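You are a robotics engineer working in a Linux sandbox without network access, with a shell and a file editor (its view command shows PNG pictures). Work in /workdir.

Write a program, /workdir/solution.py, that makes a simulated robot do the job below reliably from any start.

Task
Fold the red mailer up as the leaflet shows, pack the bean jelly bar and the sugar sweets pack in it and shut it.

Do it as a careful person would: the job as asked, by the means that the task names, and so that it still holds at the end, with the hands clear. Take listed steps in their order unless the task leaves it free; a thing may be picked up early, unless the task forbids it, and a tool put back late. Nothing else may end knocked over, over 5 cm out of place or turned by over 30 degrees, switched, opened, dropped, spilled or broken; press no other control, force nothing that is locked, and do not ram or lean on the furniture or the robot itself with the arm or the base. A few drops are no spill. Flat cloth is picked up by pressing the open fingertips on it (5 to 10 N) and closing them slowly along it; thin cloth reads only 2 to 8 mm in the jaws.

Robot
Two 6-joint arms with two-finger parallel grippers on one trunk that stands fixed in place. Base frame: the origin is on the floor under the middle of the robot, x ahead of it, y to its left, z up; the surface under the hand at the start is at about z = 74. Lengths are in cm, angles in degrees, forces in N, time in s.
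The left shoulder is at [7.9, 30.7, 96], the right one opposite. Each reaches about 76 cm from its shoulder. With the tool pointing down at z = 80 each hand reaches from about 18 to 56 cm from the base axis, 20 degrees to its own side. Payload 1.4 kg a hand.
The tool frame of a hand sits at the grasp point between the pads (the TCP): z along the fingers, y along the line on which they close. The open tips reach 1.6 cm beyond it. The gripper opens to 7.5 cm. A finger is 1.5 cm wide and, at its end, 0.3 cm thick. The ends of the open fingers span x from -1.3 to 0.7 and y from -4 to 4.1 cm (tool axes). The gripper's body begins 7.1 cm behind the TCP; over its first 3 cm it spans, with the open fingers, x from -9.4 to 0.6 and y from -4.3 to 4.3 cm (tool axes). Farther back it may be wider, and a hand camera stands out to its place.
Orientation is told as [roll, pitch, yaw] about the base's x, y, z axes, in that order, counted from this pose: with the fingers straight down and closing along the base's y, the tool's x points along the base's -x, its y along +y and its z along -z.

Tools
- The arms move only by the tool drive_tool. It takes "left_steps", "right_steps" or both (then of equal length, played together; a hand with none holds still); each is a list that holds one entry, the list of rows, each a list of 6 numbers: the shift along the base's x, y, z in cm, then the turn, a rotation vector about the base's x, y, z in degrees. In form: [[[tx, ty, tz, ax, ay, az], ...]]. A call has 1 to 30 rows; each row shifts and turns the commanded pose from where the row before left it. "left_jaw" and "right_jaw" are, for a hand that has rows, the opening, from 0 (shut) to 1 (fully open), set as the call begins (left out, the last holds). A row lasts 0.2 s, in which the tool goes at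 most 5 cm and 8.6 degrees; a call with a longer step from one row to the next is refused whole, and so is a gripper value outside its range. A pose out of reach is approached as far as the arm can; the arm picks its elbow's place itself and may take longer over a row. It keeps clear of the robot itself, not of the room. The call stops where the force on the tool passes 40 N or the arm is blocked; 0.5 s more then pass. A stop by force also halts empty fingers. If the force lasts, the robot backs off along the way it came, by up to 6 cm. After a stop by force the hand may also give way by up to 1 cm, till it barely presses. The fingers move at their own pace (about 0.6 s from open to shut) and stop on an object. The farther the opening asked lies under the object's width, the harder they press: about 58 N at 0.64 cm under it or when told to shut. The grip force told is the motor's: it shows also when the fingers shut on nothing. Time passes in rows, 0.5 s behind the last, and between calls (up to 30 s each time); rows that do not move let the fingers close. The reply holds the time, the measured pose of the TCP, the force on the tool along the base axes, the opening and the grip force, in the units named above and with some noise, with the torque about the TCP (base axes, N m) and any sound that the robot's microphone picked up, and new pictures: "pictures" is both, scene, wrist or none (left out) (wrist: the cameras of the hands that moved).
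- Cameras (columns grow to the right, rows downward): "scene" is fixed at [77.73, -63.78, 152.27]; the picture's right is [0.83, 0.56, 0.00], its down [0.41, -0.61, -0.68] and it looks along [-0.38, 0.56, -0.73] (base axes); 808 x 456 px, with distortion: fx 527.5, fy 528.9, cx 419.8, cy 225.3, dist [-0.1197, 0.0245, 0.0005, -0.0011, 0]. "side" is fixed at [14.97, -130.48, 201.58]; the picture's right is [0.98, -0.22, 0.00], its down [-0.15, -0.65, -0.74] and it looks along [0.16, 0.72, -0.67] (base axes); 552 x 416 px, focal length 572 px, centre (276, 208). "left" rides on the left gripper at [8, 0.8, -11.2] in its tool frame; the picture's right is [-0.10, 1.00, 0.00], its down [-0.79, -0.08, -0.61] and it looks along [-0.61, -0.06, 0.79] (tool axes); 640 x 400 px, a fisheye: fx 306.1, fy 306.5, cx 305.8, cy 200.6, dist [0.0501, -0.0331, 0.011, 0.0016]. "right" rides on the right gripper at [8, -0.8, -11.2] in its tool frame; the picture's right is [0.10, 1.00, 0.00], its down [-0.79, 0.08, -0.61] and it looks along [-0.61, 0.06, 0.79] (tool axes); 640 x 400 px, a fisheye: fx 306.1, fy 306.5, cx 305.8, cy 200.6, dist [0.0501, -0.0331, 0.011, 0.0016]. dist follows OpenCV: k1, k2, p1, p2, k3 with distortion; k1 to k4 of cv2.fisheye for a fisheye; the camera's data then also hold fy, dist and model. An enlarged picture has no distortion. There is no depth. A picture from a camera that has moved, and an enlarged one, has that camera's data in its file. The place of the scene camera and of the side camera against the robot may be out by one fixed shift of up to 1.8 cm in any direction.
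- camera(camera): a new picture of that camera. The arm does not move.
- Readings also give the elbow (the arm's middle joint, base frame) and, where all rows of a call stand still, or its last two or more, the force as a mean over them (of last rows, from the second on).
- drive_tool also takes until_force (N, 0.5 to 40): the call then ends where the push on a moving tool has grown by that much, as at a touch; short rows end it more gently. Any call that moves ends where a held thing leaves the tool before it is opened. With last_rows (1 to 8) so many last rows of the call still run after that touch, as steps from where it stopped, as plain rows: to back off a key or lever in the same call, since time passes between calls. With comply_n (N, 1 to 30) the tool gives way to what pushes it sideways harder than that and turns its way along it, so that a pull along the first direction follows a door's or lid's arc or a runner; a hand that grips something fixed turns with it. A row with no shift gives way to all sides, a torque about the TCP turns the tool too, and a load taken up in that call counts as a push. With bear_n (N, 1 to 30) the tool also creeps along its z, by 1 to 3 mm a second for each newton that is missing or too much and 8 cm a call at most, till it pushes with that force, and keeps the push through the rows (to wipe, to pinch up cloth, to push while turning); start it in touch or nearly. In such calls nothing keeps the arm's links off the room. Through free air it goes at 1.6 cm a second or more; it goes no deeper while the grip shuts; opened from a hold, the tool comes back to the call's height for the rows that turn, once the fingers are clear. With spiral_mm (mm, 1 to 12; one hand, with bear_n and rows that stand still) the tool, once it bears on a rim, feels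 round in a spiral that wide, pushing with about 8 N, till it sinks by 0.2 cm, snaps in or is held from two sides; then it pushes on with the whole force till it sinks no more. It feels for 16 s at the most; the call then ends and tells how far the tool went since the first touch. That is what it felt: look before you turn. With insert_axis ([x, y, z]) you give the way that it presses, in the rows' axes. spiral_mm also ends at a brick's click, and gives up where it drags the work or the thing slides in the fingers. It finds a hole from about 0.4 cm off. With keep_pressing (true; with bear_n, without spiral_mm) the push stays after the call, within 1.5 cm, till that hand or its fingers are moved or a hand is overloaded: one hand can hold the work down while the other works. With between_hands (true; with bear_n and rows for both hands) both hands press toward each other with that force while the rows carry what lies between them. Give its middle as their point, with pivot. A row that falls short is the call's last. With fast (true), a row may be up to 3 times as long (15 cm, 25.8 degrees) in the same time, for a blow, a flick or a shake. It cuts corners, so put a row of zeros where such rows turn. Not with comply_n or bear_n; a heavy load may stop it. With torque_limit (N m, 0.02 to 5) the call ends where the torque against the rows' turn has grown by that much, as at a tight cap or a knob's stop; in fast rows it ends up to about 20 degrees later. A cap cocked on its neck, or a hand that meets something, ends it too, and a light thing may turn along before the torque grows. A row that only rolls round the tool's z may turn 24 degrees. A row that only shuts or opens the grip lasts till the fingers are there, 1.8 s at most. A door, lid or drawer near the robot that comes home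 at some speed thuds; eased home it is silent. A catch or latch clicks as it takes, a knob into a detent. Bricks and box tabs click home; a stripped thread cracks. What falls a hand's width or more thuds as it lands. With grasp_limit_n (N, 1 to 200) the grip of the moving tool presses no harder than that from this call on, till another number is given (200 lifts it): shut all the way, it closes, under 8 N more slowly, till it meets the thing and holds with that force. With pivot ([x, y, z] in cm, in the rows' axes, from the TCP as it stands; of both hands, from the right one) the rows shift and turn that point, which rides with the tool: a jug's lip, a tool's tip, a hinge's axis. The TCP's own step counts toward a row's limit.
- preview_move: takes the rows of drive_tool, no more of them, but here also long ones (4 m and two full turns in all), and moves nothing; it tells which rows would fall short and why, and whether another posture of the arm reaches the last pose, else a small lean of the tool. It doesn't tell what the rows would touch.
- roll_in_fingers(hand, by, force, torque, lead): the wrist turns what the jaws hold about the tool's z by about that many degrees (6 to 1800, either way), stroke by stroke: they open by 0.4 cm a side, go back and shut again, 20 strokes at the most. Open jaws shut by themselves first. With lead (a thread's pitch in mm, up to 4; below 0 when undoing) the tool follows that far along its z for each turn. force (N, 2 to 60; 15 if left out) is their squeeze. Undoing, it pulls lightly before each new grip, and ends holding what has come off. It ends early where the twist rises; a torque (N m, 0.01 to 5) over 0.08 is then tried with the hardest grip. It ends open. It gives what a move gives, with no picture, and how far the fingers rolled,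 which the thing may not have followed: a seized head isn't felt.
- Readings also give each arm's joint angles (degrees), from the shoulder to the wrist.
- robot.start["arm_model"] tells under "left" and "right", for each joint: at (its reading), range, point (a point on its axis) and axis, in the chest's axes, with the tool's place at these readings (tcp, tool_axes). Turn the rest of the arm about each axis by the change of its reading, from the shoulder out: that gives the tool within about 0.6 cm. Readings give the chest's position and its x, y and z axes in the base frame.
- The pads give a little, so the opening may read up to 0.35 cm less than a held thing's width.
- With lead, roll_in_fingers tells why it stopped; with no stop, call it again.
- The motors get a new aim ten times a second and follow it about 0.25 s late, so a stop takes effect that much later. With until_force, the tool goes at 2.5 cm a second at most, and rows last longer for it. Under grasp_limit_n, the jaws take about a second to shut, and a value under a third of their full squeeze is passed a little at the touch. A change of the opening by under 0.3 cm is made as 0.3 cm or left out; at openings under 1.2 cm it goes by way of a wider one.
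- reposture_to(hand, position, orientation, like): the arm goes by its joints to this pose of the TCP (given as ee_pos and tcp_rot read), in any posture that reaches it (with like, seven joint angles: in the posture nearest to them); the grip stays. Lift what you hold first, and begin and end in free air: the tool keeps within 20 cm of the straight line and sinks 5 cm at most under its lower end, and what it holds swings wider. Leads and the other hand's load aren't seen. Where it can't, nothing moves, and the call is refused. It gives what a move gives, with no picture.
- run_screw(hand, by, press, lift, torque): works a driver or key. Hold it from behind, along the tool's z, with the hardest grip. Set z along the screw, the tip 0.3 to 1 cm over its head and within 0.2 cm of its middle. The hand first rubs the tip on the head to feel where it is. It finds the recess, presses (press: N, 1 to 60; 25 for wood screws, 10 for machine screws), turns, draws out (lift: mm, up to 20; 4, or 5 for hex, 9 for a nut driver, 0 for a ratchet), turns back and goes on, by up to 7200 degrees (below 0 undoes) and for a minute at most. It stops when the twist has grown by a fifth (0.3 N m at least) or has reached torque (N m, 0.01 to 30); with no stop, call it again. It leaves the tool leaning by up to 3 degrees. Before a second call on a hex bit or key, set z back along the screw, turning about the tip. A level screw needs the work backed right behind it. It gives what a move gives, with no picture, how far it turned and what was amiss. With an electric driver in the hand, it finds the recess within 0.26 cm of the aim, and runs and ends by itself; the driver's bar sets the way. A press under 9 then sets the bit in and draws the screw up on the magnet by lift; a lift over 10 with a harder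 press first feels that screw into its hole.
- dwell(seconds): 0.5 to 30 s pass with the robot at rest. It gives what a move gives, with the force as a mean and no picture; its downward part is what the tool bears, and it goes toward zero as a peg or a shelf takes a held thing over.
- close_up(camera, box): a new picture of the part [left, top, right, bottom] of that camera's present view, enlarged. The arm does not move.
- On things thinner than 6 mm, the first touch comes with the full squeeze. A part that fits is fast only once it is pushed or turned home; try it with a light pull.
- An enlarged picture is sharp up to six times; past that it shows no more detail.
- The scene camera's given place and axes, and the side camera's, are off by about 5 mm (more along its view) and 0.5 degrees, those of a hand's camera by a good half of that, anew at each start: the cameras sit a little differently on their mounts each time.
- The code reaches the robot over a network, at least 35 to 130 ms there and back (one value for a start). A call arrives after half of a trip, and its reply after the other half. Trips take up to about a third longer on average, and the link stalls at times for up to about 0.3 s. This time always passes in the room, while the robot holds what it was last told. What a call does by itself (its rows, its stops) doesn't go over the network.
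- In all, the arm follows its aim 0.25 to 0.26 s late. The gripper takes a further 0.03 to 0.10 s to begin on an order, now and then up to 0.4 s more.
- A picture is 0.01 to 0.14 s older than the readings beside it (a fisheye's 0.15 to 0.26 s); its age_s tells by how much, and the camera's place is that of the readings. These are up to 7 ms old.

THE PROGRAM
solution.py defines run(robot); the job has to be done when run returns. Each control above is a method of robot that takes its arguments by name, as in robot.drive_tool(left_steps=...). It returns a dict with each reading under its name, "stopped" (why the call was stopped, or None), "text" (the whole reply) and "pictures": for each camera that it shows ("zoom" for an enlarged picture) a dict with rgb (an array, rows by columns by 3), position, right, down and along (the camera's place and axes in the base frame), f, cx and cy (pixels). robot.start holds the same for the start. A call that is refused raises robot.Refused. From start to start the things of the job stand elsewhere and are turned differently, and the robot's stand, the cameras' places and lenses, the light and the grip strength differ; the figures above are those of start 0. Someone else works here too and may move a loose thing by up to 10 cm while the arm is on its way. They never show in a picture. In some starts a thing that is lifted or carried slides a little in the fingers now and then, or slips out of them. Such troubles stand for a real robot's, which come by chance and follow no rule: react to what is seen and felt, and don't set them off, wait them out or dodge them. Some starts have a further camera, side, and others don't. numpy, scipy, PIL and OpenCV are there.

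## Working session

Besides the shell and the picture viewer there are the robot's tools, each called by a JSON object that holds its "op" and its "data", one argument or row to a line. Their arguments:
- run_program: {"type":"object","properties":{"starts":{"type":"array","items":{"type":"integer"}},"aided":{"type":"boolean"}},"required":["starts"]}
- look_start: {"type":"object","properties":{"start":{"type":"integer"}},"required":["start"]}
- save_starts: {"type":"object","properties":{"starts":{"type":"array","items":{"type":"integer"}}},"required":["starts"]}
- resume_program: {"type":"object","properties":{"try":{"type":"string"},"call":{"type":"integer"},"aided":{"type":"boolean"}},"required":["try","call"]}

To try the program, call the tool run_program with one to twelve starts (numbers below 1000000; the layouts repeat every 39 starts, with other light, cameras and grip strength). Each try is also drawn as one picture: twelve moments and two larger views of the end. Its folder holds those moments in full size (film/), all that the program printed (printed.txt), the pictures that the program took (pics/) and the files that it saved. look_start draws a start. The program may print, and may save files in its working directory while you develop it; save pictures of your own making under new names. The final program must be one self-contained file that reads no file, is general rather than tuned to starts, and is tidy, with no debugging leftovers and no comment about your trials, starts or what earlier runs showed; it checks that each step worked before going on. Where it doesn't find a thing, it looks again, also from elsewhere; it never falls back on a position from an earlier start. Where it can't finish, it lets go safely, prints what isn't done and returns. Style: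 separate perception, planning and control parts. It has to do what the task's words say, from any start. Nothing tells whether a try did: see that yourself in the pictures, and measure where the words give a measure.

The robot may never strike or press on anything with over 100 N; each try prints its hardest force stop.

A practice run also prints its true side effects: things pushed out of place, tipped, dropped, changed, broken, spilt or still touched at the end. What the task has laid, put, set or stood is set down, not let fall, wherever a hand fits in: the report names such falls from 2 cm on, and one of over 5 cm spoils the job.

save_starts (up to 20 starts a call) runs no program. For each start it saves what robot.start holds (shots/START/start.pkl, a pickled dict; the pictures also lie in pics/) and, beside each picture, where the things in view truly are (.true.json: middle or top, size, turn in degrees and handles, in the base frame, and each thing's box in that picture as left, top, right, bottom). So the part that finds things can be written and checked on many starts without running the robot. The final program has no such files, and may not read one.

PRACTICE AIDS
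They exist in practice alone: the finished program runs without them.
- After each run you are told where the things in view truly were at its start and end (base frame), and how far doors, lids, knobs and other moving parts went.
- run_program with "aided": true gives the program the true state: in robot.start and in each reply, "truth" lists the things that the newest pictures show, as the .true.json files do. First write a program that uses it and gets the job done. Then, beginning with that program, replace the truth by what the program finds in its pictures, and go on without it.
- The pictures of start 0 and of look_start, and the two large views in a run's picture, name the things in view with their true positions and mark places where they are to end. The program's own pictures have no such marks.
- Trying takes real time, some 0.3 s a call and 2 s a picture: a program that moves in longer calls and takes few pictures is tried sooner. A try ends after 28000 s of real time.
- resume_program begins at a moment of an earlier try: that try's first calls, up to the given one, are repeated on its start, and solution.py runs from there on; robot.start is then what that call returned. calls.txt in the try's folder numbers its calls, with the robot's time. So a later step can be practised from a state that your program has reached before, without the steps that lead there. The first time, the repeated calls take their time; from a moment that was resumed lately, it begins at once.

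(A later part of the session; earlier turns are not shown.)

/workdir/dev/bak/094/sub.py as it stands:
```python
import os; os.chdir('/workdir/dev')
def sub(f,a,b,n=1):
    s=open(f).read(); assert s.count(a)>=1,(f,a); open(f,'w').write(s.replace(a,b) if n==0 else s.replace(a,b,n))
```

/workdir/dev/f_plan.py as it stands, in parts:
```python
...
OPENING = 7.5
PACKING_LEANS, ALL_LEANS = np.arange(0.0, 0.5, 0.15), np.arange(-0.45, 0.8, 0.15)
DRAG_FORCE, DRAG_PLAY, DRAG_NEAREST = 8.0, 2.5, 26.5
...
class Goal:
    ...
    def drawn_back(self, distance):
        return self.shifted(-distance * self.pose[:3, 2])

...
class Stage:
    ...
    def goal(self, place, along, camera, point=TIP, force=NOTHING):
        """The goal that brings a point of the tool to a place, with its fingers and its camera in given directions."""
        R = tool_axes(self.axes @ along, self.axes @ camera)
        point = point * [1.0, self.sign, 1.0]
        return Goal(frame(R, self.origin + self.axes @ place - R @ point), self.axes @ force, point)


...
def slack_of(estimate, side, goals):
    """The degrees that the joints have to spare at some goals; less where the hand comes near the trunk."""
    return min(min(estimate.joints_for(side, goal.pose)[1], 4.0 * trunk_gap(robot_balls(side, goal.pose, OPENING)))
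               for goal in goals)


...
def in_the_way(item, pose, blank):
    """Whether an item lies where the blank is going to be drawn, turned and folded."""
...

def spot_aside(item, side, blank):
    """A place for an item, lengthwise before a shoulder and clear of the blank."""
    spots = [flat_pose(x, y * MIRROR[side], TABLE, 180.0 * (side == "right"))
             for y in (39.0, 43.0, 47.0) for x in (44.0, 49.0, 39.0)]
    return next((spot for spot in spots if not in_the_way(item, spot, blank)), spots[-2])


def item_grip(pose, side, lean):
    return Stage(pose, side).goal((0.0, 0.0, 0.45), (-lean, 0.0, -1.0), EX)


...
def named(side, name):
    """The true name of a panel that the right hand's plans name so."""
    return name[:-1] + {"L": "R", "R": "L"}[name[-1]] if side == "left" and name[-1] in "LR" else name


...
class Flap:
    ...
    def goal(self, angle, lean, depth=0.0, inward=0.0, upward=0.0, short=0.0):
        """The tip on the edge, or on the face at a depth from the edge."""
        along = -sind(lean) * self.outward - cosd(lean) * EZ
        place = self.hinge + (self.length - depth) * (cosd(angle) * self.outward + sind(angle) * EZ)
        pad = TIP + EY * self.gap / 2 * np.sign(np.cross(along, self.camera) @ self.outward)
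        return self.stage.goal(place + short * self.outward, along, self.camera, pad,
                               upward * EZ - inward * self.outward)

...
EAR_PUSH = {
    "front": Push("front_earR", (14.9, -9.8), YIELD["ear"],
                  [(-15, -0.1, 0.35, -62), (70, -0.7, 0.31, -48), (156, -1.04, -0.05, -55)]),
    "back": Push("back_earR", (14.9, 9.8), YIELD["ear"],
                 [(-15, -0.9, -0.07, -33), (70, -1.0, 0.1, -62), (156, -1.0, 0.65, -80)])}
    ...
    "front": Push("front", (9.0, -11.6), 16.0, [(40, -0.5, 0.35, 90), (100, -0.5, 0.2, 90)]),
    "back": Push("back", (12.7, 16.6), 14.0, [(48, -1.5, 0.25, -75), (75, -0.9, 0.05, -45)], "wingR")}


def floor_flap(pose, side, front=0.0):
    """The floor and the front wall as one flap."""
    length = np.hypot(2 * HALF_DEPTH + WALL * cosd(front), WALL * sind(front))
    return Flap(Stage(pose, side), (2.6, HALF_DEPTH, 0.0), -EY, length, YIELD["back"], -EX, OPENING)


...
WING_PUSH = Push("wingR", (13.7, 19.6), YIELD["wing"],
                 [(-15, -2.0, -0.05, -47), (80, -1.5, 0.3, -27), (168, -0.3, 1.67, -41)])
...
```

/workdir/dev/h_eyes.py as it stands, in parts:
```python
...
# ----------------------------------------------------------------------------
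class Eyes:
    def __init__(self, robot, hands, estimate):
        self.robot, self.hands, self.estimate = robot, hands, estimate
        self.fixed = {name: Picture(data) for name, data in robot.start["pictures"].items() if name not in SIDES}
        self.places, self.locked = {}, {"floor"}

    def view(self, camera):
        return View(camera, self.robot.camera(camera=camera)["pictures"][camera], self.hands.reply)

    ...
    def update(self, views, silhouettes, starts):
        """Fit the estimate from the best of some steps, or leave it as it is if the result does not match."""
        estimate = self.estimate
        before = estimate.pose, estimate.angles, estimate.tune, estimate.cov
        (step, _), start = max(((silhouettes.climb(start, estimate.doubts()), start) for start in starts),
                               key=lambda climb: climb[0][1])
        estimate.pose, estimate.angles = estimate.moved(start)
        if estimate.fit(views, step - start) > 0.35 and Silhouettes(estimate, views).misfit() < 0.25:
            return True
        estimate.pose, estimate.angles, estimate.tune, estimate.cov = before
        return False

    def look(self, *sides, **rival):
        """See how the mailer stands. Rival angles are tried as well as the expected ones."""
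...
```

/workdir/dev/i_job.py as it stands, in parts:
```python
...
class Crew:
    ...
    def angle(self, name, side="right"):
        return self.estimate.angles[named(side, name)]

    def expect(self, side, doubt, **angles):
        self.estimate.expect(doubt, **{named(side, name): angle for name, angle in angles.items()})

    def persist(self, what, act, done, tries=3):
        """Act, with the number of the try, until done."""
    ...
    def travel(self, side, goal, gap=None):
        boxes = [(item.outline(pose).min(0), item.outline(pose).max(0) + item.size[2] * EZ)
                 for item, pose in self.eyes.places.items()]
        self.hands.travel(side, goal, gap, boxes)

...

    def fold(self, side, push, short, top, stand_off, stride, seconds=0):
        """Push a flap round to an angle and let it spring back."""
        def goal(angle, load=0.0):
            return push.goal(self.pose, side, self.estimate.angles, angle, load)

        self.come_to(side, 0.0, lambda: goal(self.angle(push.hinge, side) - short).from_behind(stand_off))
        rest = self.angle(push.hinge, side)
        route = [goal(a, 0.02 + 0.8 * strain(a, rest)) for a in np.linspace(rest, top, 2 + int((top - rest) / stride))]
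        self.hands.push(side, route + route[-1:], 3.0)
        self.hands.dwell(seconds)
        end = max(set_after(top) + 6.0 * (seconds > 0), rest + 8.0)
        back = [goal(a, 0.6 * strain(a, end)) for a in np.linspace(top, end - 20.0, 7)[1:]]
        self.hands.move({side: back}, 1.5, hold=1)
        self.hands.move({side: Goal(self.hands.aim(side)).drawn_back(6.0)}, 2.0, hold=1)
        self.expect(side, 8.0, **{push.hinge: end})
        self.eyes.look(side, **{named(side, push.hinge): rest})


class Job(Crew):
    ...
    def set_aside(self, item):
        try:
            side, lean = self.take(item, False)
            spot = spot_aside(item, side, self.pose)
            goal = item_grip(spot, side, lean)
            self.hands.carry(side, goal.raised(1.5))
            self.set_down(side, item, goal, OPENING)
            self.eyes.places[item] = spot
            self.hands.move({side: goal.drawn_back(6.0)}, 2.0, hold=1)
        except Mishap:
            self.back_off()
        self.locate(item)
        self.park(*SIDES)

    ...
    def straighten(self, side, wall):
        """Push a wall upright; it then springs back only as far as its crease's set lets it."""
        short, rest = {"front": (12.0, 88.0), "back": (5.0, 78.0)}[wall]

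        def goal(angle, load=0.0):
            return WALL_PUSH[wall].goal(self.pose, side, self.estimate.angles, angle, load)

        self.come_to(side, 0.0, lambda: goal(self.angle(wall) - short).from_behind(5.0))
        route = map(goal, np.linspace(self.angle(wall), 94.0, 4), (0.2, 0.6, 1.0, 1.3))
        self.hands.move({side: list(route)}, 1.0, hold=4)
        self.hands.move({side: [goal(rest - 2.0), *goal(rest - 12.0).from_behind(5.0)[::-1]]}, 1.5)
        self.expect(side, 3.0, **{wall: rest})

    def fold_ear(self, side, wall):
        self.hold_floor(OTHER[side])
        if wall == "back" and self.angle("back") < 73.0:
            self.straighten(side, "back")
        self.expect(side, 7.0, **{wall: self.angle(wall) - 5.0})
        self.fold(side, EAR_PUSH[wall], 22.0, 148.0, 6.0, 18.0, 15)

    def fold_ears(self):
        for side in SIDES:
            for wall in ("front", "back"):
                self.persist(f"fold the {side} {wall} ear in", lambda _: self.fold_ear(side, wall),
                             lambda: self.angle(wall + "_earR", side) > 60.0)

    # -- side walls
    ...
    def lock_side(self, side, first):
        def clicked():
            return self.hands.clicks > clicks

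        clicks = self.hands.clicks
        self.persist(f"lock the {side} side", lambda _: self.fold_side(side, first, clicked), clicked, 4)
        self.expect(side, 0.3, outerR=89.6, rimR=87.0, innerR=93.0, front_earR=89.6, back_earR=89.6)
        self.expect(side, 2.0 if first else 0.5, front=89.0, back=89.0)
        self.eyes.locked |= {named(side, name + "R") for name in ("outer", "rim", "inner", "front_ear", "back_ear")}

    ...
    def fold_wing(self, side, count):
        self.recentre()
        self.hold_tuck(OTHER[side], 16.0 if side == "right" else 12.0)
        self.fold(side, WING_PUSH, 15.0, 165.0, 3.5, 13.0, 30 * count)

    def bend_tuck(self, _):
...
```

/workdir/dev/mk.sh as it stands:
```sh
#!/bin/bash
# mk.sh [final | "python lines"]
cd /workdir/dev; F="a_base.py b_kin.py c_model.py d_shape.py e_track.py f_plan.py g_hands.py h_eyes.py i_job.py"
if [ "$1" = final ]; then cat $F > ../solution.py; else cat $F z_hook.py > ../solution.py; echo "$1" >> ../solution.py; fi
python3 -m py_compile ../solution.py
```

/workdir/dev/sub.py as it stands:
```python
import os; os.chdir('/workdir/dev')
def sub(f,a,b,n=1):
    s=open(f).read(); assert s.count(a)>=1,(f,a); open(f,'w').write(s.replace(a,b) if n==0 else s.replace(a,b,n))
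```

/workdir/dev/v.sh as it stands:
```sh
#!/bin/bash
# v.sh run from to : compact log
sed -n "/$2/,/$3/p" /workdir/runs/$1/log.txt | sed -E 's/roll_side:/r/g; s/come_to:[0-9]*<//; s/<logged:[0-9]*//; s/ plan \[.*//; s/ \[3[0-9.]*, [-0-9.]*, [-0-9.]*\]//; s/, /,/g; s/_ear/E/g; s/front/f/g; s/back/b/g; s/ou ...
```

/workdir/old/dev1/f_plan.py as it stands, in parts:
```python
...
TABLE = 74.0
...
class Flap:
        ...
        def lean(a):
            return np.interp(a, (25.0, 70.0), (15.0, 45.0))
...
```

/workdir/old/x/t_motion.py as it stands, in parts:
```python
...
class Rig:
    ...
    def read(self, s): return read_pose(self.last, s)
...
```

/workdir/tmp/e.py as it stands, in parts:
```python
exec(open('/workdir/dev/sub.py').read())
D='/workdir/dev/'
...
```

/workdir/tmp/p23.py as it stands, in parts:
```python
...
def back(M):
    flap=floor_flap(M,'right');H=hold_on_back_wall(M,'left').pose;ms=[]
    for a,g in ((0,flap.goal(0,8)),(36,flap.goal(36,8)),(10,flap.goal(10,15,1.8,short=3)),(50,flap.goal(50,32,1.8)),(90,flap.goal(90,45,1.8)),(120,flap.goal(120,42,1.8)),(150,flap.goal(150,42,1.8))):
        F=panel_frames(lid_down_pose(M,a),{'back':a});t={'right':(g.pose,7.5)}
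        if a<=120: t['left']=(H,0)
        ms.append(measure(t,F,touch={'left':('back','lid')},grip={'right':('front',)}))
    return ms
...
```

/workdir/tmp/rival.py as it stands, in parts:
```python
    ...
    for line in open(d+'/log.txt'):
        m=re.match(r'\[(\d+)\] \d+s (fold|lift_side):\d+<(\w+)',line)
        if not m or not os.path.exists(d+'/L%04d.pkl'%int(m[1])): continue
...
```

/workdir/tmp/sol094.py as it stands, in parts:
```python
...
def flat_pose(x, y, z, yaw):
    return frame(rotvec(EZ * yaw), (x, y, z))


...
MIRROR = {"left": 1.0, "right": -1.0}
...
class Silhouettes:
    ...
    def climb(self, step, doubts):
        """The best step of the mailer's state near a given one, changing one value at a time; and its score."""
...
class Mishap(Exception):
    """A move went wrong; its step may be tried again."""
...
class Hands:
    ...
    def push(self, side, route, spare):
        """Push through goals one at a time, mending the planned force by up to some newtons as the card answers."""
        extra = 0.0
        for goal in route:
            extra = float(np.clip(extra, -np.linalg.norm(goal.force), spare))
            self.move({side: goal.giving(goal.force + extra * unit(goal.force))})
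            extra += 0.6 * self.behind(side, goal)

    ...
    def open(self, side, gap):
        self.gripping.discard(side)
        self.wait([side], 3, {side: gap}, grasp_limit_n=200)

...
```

View /workdir/tmp/a.png

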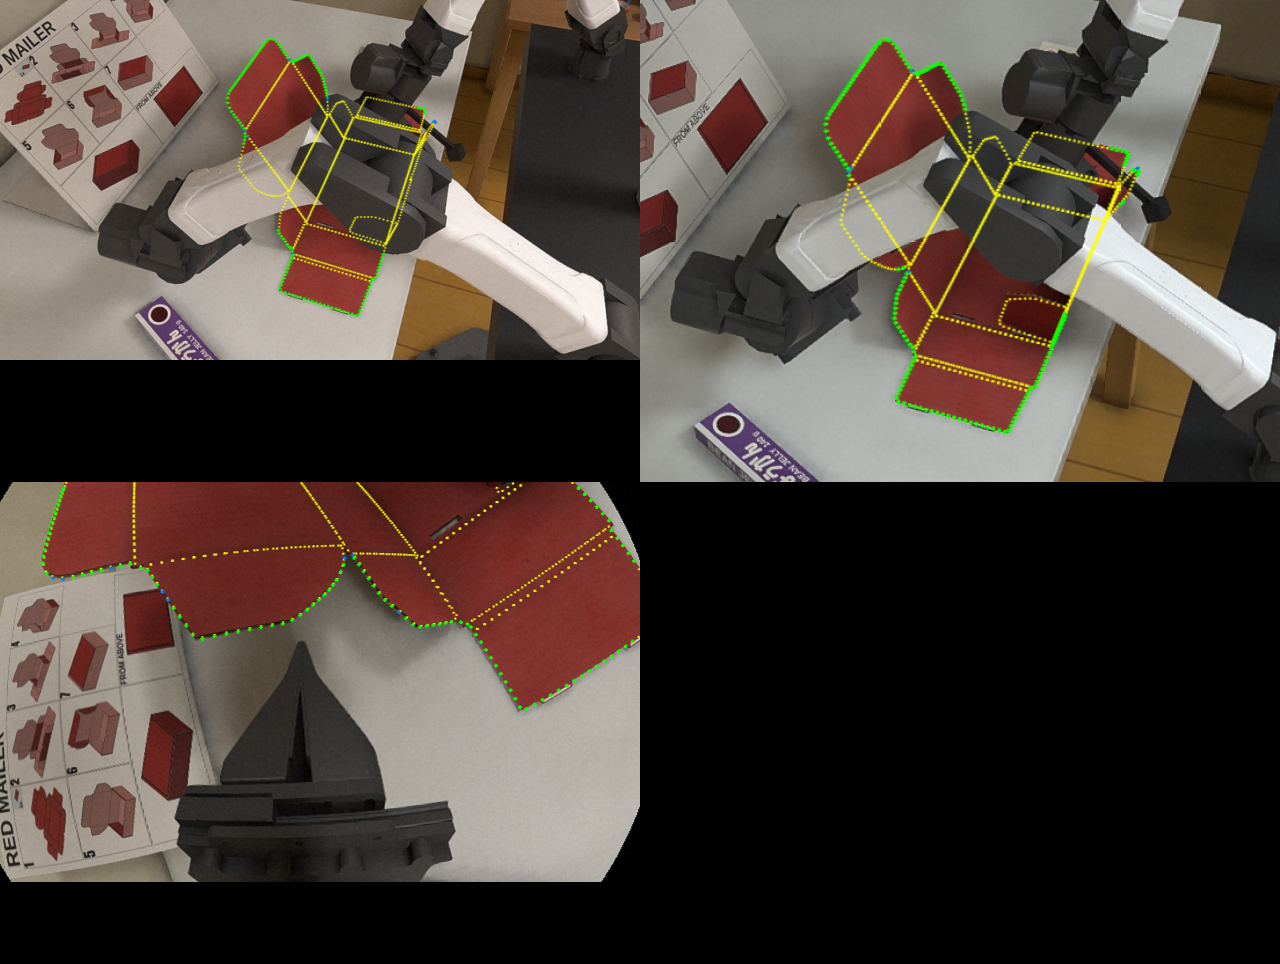

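```bash
cd /workdir/dev; cat > /tmp/ed.py <<'EOF'
exec(open('/workdir/dev/sub.py').read())
sub('h_eyes.py','key=lambda climb: climb[0][1])','key=lambda climb: climb[0][1] - RIVAL_MARGIN * np.any(climb[1]))')
sub('h_eyes.py','''class Eyes:''','''RIVAL_MARGIN = 20.0


class Eyes:''')
sub('f_plan.py','(12.7, 16.6), 14.0','(12.2, 17.1), 14.0')
sub('f_plan.py','''def floor_flap(''','''def ear_view(pose, side, angles):
    """Where the hand's camera sees the ears of its side against the table if they stand out."""
    return EAR_PUSH["back"].goal(pose, side, {**angles, "back": 73.0}, 65.0).drawn_back(6.0)


def floor_flap(''')
sub('f_plan.py','''def spot_aside(item, side, blank):
    """A place for an item, lengthwise before a shoulder and clear of the blank."""
    spots = [flat_pose(x, y * MIRROR[side], TABLE, 180.0 * (side == "right"))
             for y in (39.0, 43.0, 47.0) for x in (44.0, 49.0, 39.0)]
    return next((spot for spot in spots if not in_the_way(item, spot, blank)), spots[-2])
''','''def spot_aside(estimate, side, item, lean):
    """A place for an item, lengthwise before a shoulder, clear of the blank and within reach at a lean."""
    spots = [flat_pose(x, y * MIRROR[side], TABLE, 180.0 * (side == "right"))
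             for y in (39.0, 43.0, 47.0) for x in (44.0, 49.0, 39.0)]
    clear = [spot for spot in spots if not in_the_way(item, spot, estimate.pose)] or spots[-2:]
    return max(clear, key=lambda spot: min(slack_of(estimate, side, [item_grip(spot, side, lean)]), 0.0))
''')
sub('f_plan.py','np.arange(-0.45, 0.8, 0.15)','np.arange(-0.3, 0.8, 0.15)')
sub('i_job.py','spot_aside(item, side, self.pose)','spot_aside(self.estimate, side, item, lean)')
sub('i_job.py','''    def fold(self, side, push, short, top, stand_off, stride, seconds=0):
        """Push a flap round to an angle and let it spring back."""''','''    def fold(self, side, push, short, top, stand_off, stride, seconds):
        """Push a flap round to an angle and let it spring back; returns the angle that it had, by its name."""''')
sub('i_job.py','''        self.eyes.look(side, **{named(side, push.hinge): rest})
''','''        return {named(side, push.hinge): rest}
''')
sub('i_job.py','''        route = map(goal, np.linspace(self.angle(wall), 94.0, 4), (0.2, 0.6, 1.0, 1.3))
''','''        before = self.angle(wall)
        route = map(goal, np.linspace(before, 94.0, 4), (0.2, 0.6, 1.0, 1.3))
''')
sub('i_job.py','''        self.expect(side, 3.0, **{wall: rest})
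''','''        self.expect(side, 4.0, **{wall: rest})
        self.eyes.look(side, **{wall: before})
        if self.angle(wall) < rest - 12.0:
            raise Mishap(f"the {wall} wall has not stayed up")
''')
sub('i_job.py','''        self.expect(side, 7.0, **{wall: self.angle(wall) - 5.0})
        self.fold(side, EAR_PUSH[wall], 22.0, 148.0, 6.0, 18.0, 15)
''','''        unmoved = self.fold(side, EAR_PUSH[wall], 22.0, 148.0, 6.0, 18.0, 15)
        self.expect(side, 7.0, **{wall: self.angle(wall) - 7.0})
        self.travel(side, ear_view(self.pose, side, self.estimate.angles))
        self.eyes.look(side, **unmoved)
''')
sub('i_job.py','''lambda: self.angle(wall + "_earR", side) > 60.0)''','''lambda: self.angle(wall + "_earR", side) > 60.0, 5)''')
sub('i_job.py','''        self.fold(side, WING_PUSH, 15.0, 165.0, 3.5, 13.0, 30 * count)
''','''        self.eyes.look(side, **self.fold(side, WING_PUSH, 15.0, 165.0, 3.5, 13.0, 30 * count))
''')
EOF
python3 /tmp/ed.py; grep -n "self.fold(" i_job.py; cd ..; dev/mk.sh "OPT['override']=False; OPT['until']='lay the bean'"; sed -i 's/(fold|lift_side)/(fold|fold_ear|fold_wing|lift_side|straighten)/' tmp/rival.py
```

```text
398:        unmoved = self.fold(side, EAR_PUSH[wall], 22.0, 148.0, 6.0, 18.0, 15)
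604:        self.eyes.look(side, **self.fold(side, WING_PUSH, 15.0, 165.0, 3.5, 13.0, 30 * count))
```

{"op": "run_program", "data": {
  "starts": [1044,38],
  "aided": true
}}

```text
start 1044: the program ran to its end; ended at 1131 s after 612 calls; force stops 0; side effects: none; picture: runs/097_start1044/film.png
truly, at the start (base frame, cm): red mailer middle [43.3, 0.3, 74.1], turned -130.0 degrees; bean jelly bar middle [55.4, 35.9, 74.9], turned -27.0 degrees; red mailer inside top [43.6, 0.0, 74.3], turned -130.0 degrees; sugar sweets pack middle [49.8, -35.0, 74.9], turned 91.0 degrees; red mailer right wall top middle [32.0, -13.0, 74.1], turned to 0.0 degrees (shut 90.0, open 0.0); red mailer right outer wall middle [34.2, -10.3, 74.1], turned to 0.0 degrees (shut 90.0, open 0.0); red mailer right inner wall middle [29.7, -15.6, 74.1], turned to 0.0 degrees (shut 90.0, open 0.0); red mailer right front ear middle [27.2, -3.7, 74.1], turned to -0.0 degrees (shut 90.0, open 0.0); red mailer right back ear middle [41.9, -16.2, 74.1], turned to 0.0 degrees (shut 90.0, open 0.0); red mailer front wall middle [35.9, 6.6, 74.1], turned to 0.0 degrees (shut 90.0, open 0.0); red mailer back wall middle [50.8, -6.1, 74.1], turned to -0.0 degrees (shut 90.0, open 0.0); red mailer left front ear middle [44.7, 16.8, 74.1], turned to -0.0 degrees (shut 90.0, open 0.0); red mailer right lid wing middle [50.4, -21.6, 74.1], turned to 0.0 degrees (shut 90.0, open 0.0); red mailer lid middle [58.1, -12.3, 74.1], turned to 0.0 degrees (shut 90.0, open 0.0); red mailer left outer wall middle [52.4, 10.9, 74.1], turned to 0.0 degrees (shut 90.0, open 0.0); red mailer left wall top middle [54.7, 13.6, 74.1], turned to 0.0 degrees (shut 90.0, open 0.0)
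truly, at the end (base frame, cm): red mailer middle [39.1, 1.2, 74.1], turned -86.0 degrees; bean jelly bar middle [55.4, 35.9, 74.9], turned -27.0 degrees; red mailer inside top [39.5, 1.3, 74.3], turned -86.0 degrees; sugar sweets pack middle [43.1, -38.6, 74.9], turned 179.0 degrees; red mailer left lid wing middle [44.9, 13.8, 87.1], turned to 1.3 degrees (shut 90.0, open 0.0); red mailer left wall top middle [38.3, 11.7, 80.5], turned to 89.1 degrees (shut 90.0, open 0.0); red mailer left front ear middle [34.6, 11.4, 77.2], turned to 89.6 degrees (shut 90.0, open 0.0); red mailer left outer wall middle [38.2, 12.1, 77.3], turned to 89.6 degrees (shut 90.0, open 0.0); red mailer right lid wing middle [46.7, -10.3, 87.1], turned to 1.3 degrees (shut 90.0, open 0.0); red mailer left inner wall middle [38.3, 11.3, 77.4], turned to 90.2 degrees (shut 90.0, open 0.0); red mailer right wall top middle [39.8, -9.3, 80.4], turned to 93.4 degrees (shut 90.0, open 0.0); red mailer left back ear middle [41.9, 12.0, 77.2], turned to 89.6 degrees (shut 90.0, open 0.0); red mailer right front ear middle [36.2, -9.5, 77.2], turned to 89.6 degrees (shut 90.0, open 0.0); red mailer right outer wall middle [39.9, -9.6, 77.3], turned to 89.6 degrees (shut 90.0, open 0.0); red mailer right inner wall middle [39.8, -8.9, 77.3], turned to 86.7 degrees (shut 90.0, open 0.0); red mailer tuck flap middle [46.0, 1.8, 96.2], turned to -1.2 degrees (shut 90.0, open 0.0)
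truly, parts that move: red mailer right wall top turns from 90 (shut) to 0 (open) degrees: 0 at the start, 0 to 113.6 on the way, 93.4 at the end; red mailer right outer wall turns from 90 (shut) to 0 (open) degrees: 0 at the start, 0 to 91.7 on the way, 89.6 at the end; red mailer right inner wall turns from 90 (shut) to 0 (open) degrees: 0 at the start, 0 to 110.7 on the way, 86.7 at the end; red mailer right front ear turns from 90 (shut) to 0 (open) degrees: -0 at the start, -26.9 to 151.6 on the way, 89.6 at the end; red mailer right back ear turns from 90 (shut) to 0 (open) degrees: 0 at the start, 0 to 142.7 on the way, 89.6 at the end; red mailer front wall turns from 90 (shut) to 0 (open) degrees: 0 at the start, 0 to 147.4 on the way, 89.2 at the end; red mailer back wall turns from 90 (shut) to 0 (open) degrees: -0 at the start, -0 to 129.7 on the way, 89.3 at the end; red mailer left front ear turns from 90 (shut) to 0 (open) degrees: -0 at the start, -26.9 to 148.6 on the way, 89.6 at the end

start 38: the program ran to its end; ended at 1107 s after 563 calls; force stops 0; side effects: none; picture: runs/097_start38/film.png
truly, at the start (base frame, cm): red mailer middle [43.4, 5.6, 74.1], turned -99.0 degrees; bean jelly bar middle [61.3, 26.7, 74.9], turned 78.0 degrees; red mailer inside top [43.8, 5.5, 74.3], turned -99.0 degrees; sugar sweets pack middle [47.4, -25.4, 74.9], turned -170.0 degrees; red mailer left inner wall middle [46.6, 26.2, 74.1], turned to 0.0 degrees (shut 90.0, open 0.0); red mailer right inner wall middle [40.2, -15.1, 74.1], turned to 0.0 degrees (shut 90.0, open 0.0); red mailer left front ear middle [35.9, 20.4, 74.1], turned to -0.0 degrees (shut 90.0, open 0.0); red mailer left wall top middle [46.0, 22.8, 74.1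], turned to 0.0 degrees (shut 90.0, open 0.0); red mailer right wall top middle [40.7, -11.7, 74.1], turned to 0.0 degrees (shut 90.0, open 0.0); red mailer left outer wall middle [45.5, 19.4, 74.1], turned to 0.0 degrees (shut 90.0, open 0.0); red mailer right front ear middle [31.8, -6.3, 74.1], turned to -0.0 degrees (shut 90.0, open 0.0); red mailer right outer wall middle [41.3, -8.3, 74.1], turned to 0.0 degrees (shut 90.0, open 0.0)
truly, at the end (base frame, cm): red mailer middle [39.6, 0.3, 74.1], turned -90.0 degrees; bean jelly bar middle [44.4, 38.6, 74.9], turned -1.0 degrees; red mailer inside top [40.0, 0.3, 74.3], turned -90.0 degrees; sugar sweets pack middle [44.0, -38.7, 74.9], turned -180.0 degrees; red mailer left lid wing middle [46.3, 12.4, 87.1], turned to 1.3 degrees (shut 90.0, open 0.0); red mailer right lid wing middle [46.5, -11.7, 87.1], turned to -1.1 degrees (shut 90.0, open 0.0); red mailer left wall top middle [39.6, 10.8, 80.5], turned to 80.3 degrees (shut 90.0, open 0.0); red mailer right wall top middle [39.7, -10.2, 80.5], turned to 88.0 degrees (shut 90.0, open 0.0); red mailer left front ear middle [35.9, 10.8, 77.2], turned to 89.6 degrees (shut 90.0, open 0.0); red mailer right front ear middle [36.0, -10.2, 77.2], turned to 89.6 degrees (shut 90.0, open 0.0); red mailer left outer wall middle [39.6, 11.1, 77.3], turned to 89.6 degrees (shut 90.0, open 0.0); red mailer right outer wall middle [39.7, -10.6, 77.3], turned to 89.6 degrees (shut 90.0, open 0.0); red mailer left inner wall middle [39.6, 10.4, 77.5], turned to 98.9 degrees (shut 90.0, open 0.0); red mailer right inner wall middle [39.7, -9.8, 77.4], turned to 91.3 degrees (shut 90.0, open 0.0); red mailer left back ear middle [43.3, 10.8, 77.2], turned to 89.6 degrees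 (shut 90.0, open 0.0); red mailer right back ear middle [43.4, -10.2, 77.2], turned to 89.6 degrees (shut 90.0, open 0.0)
truly, parts that move: red mailer left inner wall turns from 90 (shut) to 0 (open) degrees: 0 at the start, -0.6 to 109.6 on the way, 98.9 at the end; red mailer right inner wall turns from 90 (shut) to 0 (open) degrees: 0 at the start, -1.4 to 107.6 on the way, 91.3 at the end; red mailer left front ear turns from 90 (shut) to 0 (open) degrees: -0 at the start, -27 to 148.6 on the way, 89.6 at the end; red mailer left wall top turns from 90 (shut) to 0 (open) degrees: 0 at the start, 0 to 98.7 on the way, 80.3 at the end; red mailer right wall top turns from 90 (shut) to 0 (open) degrees: 0 at the start, 0 to 99.7 on the way, 88 at the end; red mailer left outer wall turns from 90 (shut) to 0 (open) degrees: 0 at the start, -0.1 to 90.4 on the way, 89.6 at the end; red mailer right front ear turns from 90 (shut) to 0 (open) degrees: -0 at the start, -27 to 152.1 on the way, 89.6 at the end; red mailer right outer wall turns from 90 (shut) to 0 (open) degrees: 0 at the start, 0 to 93.3 on the way, 89.6 at the end
```

```bash
cd /workdir; for r in 097_start1044 097_start38; do echo "# $r"; dev/v.sh $r 'left front ear' 'END' 150; done; python3 tmp/rival.py 097_start1044 097_start38
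```

```text
# 097_start1044
== [190] fold the left f ear in #0
[194] press:1746 off [0.7,0.0,0.6] f=85(T88) 
[202] fold:1761 off [0.8,-0.0,0.6]  
[222] foldE:2034 off [0.8,0.1,0.7] f=81 fEL=83(T89) 
== [222] fold the left b ear in #0
[226] straighten:2017 off [0.8,0.2,0.6] fEL=82(T89) 
[232] straighten:2023<foldE:2030 off [0.8,0.2,0.7] f=77 b=74 fEL=81(T89) 
[236] fold:1761 off [0.7,0.1,0.8] fEL=80(T89) 
[255] foldE:2034 off [0.8,0.1,0.6] b=64 fEL=78(T89) bEL=86 
== [255] fold the right f ear in #0
[263] press:1746 off [0.7,-0.2,0.6] f=80 fEL=76(T89) 
[270] fold:1761 off [0.8,0.0,0.6] fEL=75(T89) BAD
[290] foldE:2034 off [0.7,-0.2,0.4] fER=85(T91) fEL=73(T89) BAD
== [290] fold the right b ear in #0
[294] straighten:2017 off [0.8,0.0,0.7] fER=85(T91) fEL=72(T89) BAD
[302] straighten:2023<foldE:2030 off [0.8,-0.2,0.7] b=73 fER=84(T91) fEL=71(T89) BAD
[306] fold:1761 off [0.7,-0.1,0.4] fER=84(T91) fEL=69(T89) BAD
[327] foldE:2034 off [0.7,-0.1,0.4] b=62 fER=84(T91) bER=86 fEL=68(T89) BAD
== [327] lock the right side #0
== [327] raise the right side #0
[331] lift_side:2052 off [0.6,0.1,0.5] fER=83(T91) fEL=67(T89) BAD
[343] lift_side:2061 off [0.6,-0.0,0.4] fER=82(T91) bER=89(T85) rimR=7 fEL=66(T89) BAD
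== [344] raise the right side #1
[348] lift_side:2052 off [0.7,0.1,0.5] fER=81(T91) bER=91(T85) fEL=65(T89) BAD
[360] lift_side:2061 off [0.6,0.0,0.3] fER=80(T91) bER=92(T85) rimR=11 fEL=64(T89) BAD
[373] lift_side:2075 off [0.7,0.0,0.4] fER=79(T91) bER=92(T85) oR=52 iR=1(T4) fEL=64(T89) BAD
[377] straighten:2017 off [0.7,0.0,0.4] fER=80(T91) bER=92(T85) fEL=63(T89) BAD
[385] straighten:2023<hold_walls_upright:2081 off [0.7,-0.0,0.4] f=85(T89) fER=80(T91) bER=92(T85) fEL=63(T89) BAD
[389] straighten:2017 off [0.7,0.0,0.4] f=84(T89) fER=79(T91) bER=94(T85) rimR=14(T10) fEL=63(T89) BAD
[397] straighten:2023<hold_walls_upright:2083 off [0.7,-0.1,0.4] f=84(T89) b=73 fER=79(T91) bER=95(T85) rimR=14(T10) fEL=62(T89) BAD
[405] grip_card:1751 off [0.8,0.0,0.4] bER=91? rimR=14(T9) fEL=62(T89) BAD
[417] r2107 [40.6,-0.5,-0.5] off [0.7,0.0,0.4] b=91 lid=4 tuck=-5 fER=79(T91) rimR=13(T9) fEL=63(T89) BAD
  [427] MISHAP the i wall does not go over double_side:2121<fold_side:2166
[441] _hpersist:2506<lock_side:2174 [40.2,1.1,3.6] off [0.8,0.1,0.7] b=73? tuck=-1? fER=71(T91) bER=91(T85) rimR=51(T64) iR=19(T2) fEL=64(T88) bEL=87(
== [441] lock the right side #1
[445] press:1746 [40.2,0.9,3.6] off [0.8,-0.1,0.6] fER=71(T91) bER=87 iR=19(T2) fEL=64(T88) bEL=84 BAD
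[452] straighten:2017 [40.0,1.2,3.5] off [0.7,0.1,0.6] fER=71(T91) rimR=51(T64) iR=19(T2) fEL=63(T88) BAD
[459] straighten:2023<hold_walls_upright:2081 [40.3,1.1,4.8] off [0.7,-0.0,0.5] f=88 fER=72(T91) rimR=51(T64) iR=19(T2) fEL=61(T88) BAD
[463] straighten:2017 [40.3,1.1,4.9] off [0.7,0.0,0.6] lid=1 fER=72(T91) rimR=51(T64) iR=20(T2) fEL=60(T88) BAD
[469] straighten:2023<hold_walls_upright:2083 [40.3,1.0,4.6] off [0.7,-0.1,0.7] fER=72(T91) rimR=50(T64) iR=20(T2) fEL=59(T88) BAD
[477] grip_card:1751 [40.3,1.0,4.5] off [0.7,-0.1,0.5] oR=48? rimR=49(T64) iR=21(T2) fEL=55(T88) BAD
[488] r2107 [40.1,1.3,5.3] off [0.7,0.1,0.6] b=88 fER=73(T90) rimR=49(T64) iR=21(T2) BAD
  [506] ! heard: click,click seat_tabs:2136<fold_side:2167
[512] seat_tabs:2143<fold_side:2167 [40.2,1.4,5.1] off [0.7,0.2,0.7] fER=90 oR=87 rimR=80 iR=99 fEL=50? 
== [517] lock the left side #0
== [517] raise the left side #0
[526] press:1746 off [0.6,0.2,0.6] rimR=87(T93) iR=93(T86) fEL=51(T88) rimL=3? BAD
[533] lift_side:2052 off [0.7,-0.0,0.7] rimR=87(T93) iR=93(T86) rimL=3(T-0) 
[544] lift_side:2061 off [0.7,0.0,0.8] rimR=87(T93) iR=93(T86) fEL=51(T88) rimL=18 BAD
[558] lift_side:2075 off [0.8,0.0,0.7] rimR=87(T93) iR=93(T86) fEL=51(T89) oL=46? rimL=27(T17) BAD
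[566] hold_side_wall:2092 off [0.8,0.1,0.5] rimR=87(T93) iR=93(T86) fEL=51(T89) BAD
[574] r2107 [40.0,1.3,5.0] off [1.0,0.0,0.5] rimR=87(T94) iR=93(T87) fEL=51(T89) rimL=26(T17) BAD
  [590] ! heard: click,click seat_tabs:2135<fold_side:2167
[597] seat_tabs:2143<fold_side:2167 off [0.8,0.0,0.8] rimR=87(T94) iR=93(T87) fEL=90 bEL=90 oL=87 rimL=81 iL=99 
[612] fold_sides:2184 off [0.9,0.1,0.3] rimR=87(T93) iR=93(T87) rimL=87 iL=93 
== [612] until lay the bean jelly bar in
END 612 calls 1130.9 s; real 1578 cpu 65
# 097_start38
== [207] fold the left f ear in #0
[211] press:1746  
[219] fold:1761  
[240] foldE:2034 f=81 fEL=85(T89) 
== [240] fold the left b ear in #0
[244] straighten:2017 fEL=84(T89) 
[252] straighten:2023<foldE:2030 b=74 fEL=83(T89) 
[256] fold:1761 fEL=82(T89) 
[275] foldE:2034 b=65 fEL=81(T89) bEL=85 
== [275] fold the right f ear in #0
[283] press:1746 fEL=79(T89) 
[290] fold:1761 fEL=79(T89) 
[311] foldE:2034 fER=84(T91) fEL=78(T89) 
== [311] fold the right b ear in #0
[315] straighten:2017 fER=83(T91) fEL=77(T89) 
[321] straighten:2023<foldE:2030 b=75 fER=81(T91) fEL=77(T89) 
[325] fold:1761 fER=81(T91) fEL=77(T89) 
[344] foldE:2034 b=65 fER=80(T91) bER=83 fEL=77(T89) 
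== [344] lock the right side #0
== [344] raise the right side #0
[348] lift_side:2052 fER=79(T91) fEL=76(T89) 
[361] lift_side:2061 fER=79(T91) rimR=12(T8) fEL=75(T89) 
[375] lift_side:2075 fER=78(T91) oR=53 iR=-1(T3) fEL=75(T89) 
[379] straighten:2017 fER=80(T91) fEL=75(T89) 
[387] straighten:2023<hold_walls_upright:2081 f=90 fER=79(T91) fEL=74(T89) BAD
[391] straighten:2017 fER=79(T91) rimR=9 fEL=74(T89) BAD
[397] straighten:2023<hold_walls_upright:2083 b=75 fER=79(T91) iR=3 fEL=74(T89) BAD
[405] grip_card:1751 fEL=73(T89) BAD
[417] r2107 [40.0,-0.6,-0.5] b=90 lid=3 tuck=-3 fER=80(T91) fEL=76(T89) 
  [434] ! heard: click,click seat_tabs:2134<fold_side:2167
[442] seat_tabs:2143<fold_side:2167 [40.2,0.0,1.2] fER=90 bER=90 oR=87 rimR=81 iR=99 
== [447] lock the left side #0
== [447] raise the left side #0
[456] press:1746 rimR=87 iR=93 fEL=75(T88) 
[464] lift_side:2052  
[475] lift_side:2061 fEL=75(T88) rimL=8 
== [478] raise the left side #1
[482] lift_side:2052  
[493] lift_side:2061 fEL=75(T88) 
[507] lift_side:2075 fEL=77(T89) oL=46? rimL=17(T10) 
[515] hold_side_wall:2092 fEL=77(T89) 
[524] r2107 fEL=78(T89) oL=46(T50) rimL=18(T10) 
  [543] ! heard: click,click seat_tabs:2136<fold_side:2167
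[549] seat_tabs:2143<fold_side:2167 fEL=90 bEL=90 oL=89 rimL=81 iL=99 
[563] fold_sides:2184 rimL=87(T80) iL=93(T99) 
== [563] until lay the bean jelly bar in
END 563 calls 1106.1 s; real 1489 cpu 57
097_start1044 222 front_earL exp 85 riv -12 true 88.8 diff 87 [0, -2, 21]
097_start1044 232 back exp 78 riv 55 true None diff 343 [37, 63, 126]
097_start1044 255 back_earL exp 85 riv 0 true 83.0 diff 135 [-6, -10, 140]
097_start1044 290 front_earR exp 85 riv -14 true 90.7 diff 129 [19, -1, 13]
097_start1044 302 back exp 78 riv 64 true None diff 55 [12, 32, -22]
097_start1044 327 back_earR exp 85 riv 2 true 85.0 diff 211 [2, 6, 190]
097_start1044 373 outerR exp 46 riv 0 true 51.5 diff 446 [0, 17, 305]
097_start1044 385 front exp 88 riv 80 true None diff 8 [3, 0, 0]
097_start1044 397 back exp 78 riv 63 true None diff 229 [79, 88, 27]
097_start1044 459 front exp 88 riv 87 true None diff -0 [0, 0, 0]
097_start1044 469 back exp 78 riv 73 true None diff -117 [4, 2, -111]
097_start1044 558 outerL exp 46 riv 0 true None diff 491 [33, 52, 320]
097_start38 240 front_earL exp 85 riv -13 true 88.9 diff 146 [-9, 18, 43]
097_start38 252 back exp 78 riv 56 true None diff 704 [321, 127, 98]
097_start38 275 back_earL exp 85 riv 0 true 82.5 diff 196 [15, 0, 167]
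097_start38 311 front_earR exp 85 riv -14 true 91.0 diff 143 [-7, -9, 61]
097_start38 321 back exp 78 riv 65 true None diff 307 [59, 125, 83]
097_start38 344 back_earR exp 85 riv 0 true 85.1 diff 214 [8, 23, 167]
097_start38 375 outerR exp 46 riv 0 true 52.5 diff 480 [45, 18, 301]
097_start38 387 front exp 88 riv 80 true None diff 47 [5, 2, 0]
097_start38 397 back exp 78 riv 64 true None diff 147 [70, 24, 22]
097_start38 507 outerL exp 46 riv 0 true None diff 495 [0, 46, 317]
```

```bash
cd /workdir/dev; cat > /tmp/ed.py <<'EOF'
exec(open('/workdir/dev/sub.py').read())
sub('i_job.py','''                self.persist(f"fold the {side} {wall} ear in", lambda _: self.fold_ear(side, wall),
                             lambda: self.angle(wall + "_earR", side) > 60.0, 5)
''','''                ear = wall + "_earR"
                self.persist(f"fold the {side} {wall} ear in", lambda _: self.fold_ear(side, wall),
                             lambda: self.angle(ear, side) > 60.0, 5)
                self.expect(side, 0.5, **{ear: self.angle(ear, side)})
                self.eyes.locked.add(named(side, ear))
''')
sub('i_job.py','''for name in ("outer", "rim", "inner", "front_ear", "back_ear")}''','''for name in ("outer", "rim", "inner")}''')
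EOF
python3 /tmp/ed.py; cd ..; cat dev/mk.sh; dev/mk.sh final; awk 'length>120' solution.py | wc -l; python3 -m pyflakes solution.py 2>&1 | head; python3 -c "import solution"; cp solution.py tmp/sol098.py; mkdir -p dev/bak/098; cp dev/*.py dev/bak/098/
```

```text
#!/bin/bash
# mk.sh [final | "python lines"]
cd /workdir/dev; F="a_base.py b_kin.py c_model.py d_shape.py e_track.py f_plan.py g_hands.py h_eyes.py i_job.py"
if [ "$1" = final ]; then cat $F > ../solution.py; else cat $F z_hook.py > ../solution.py; echo "$1" >> ../solution.py; fi
python3 -m py_compile ../solution.py
0
python3.13: No module named pyflakes
```

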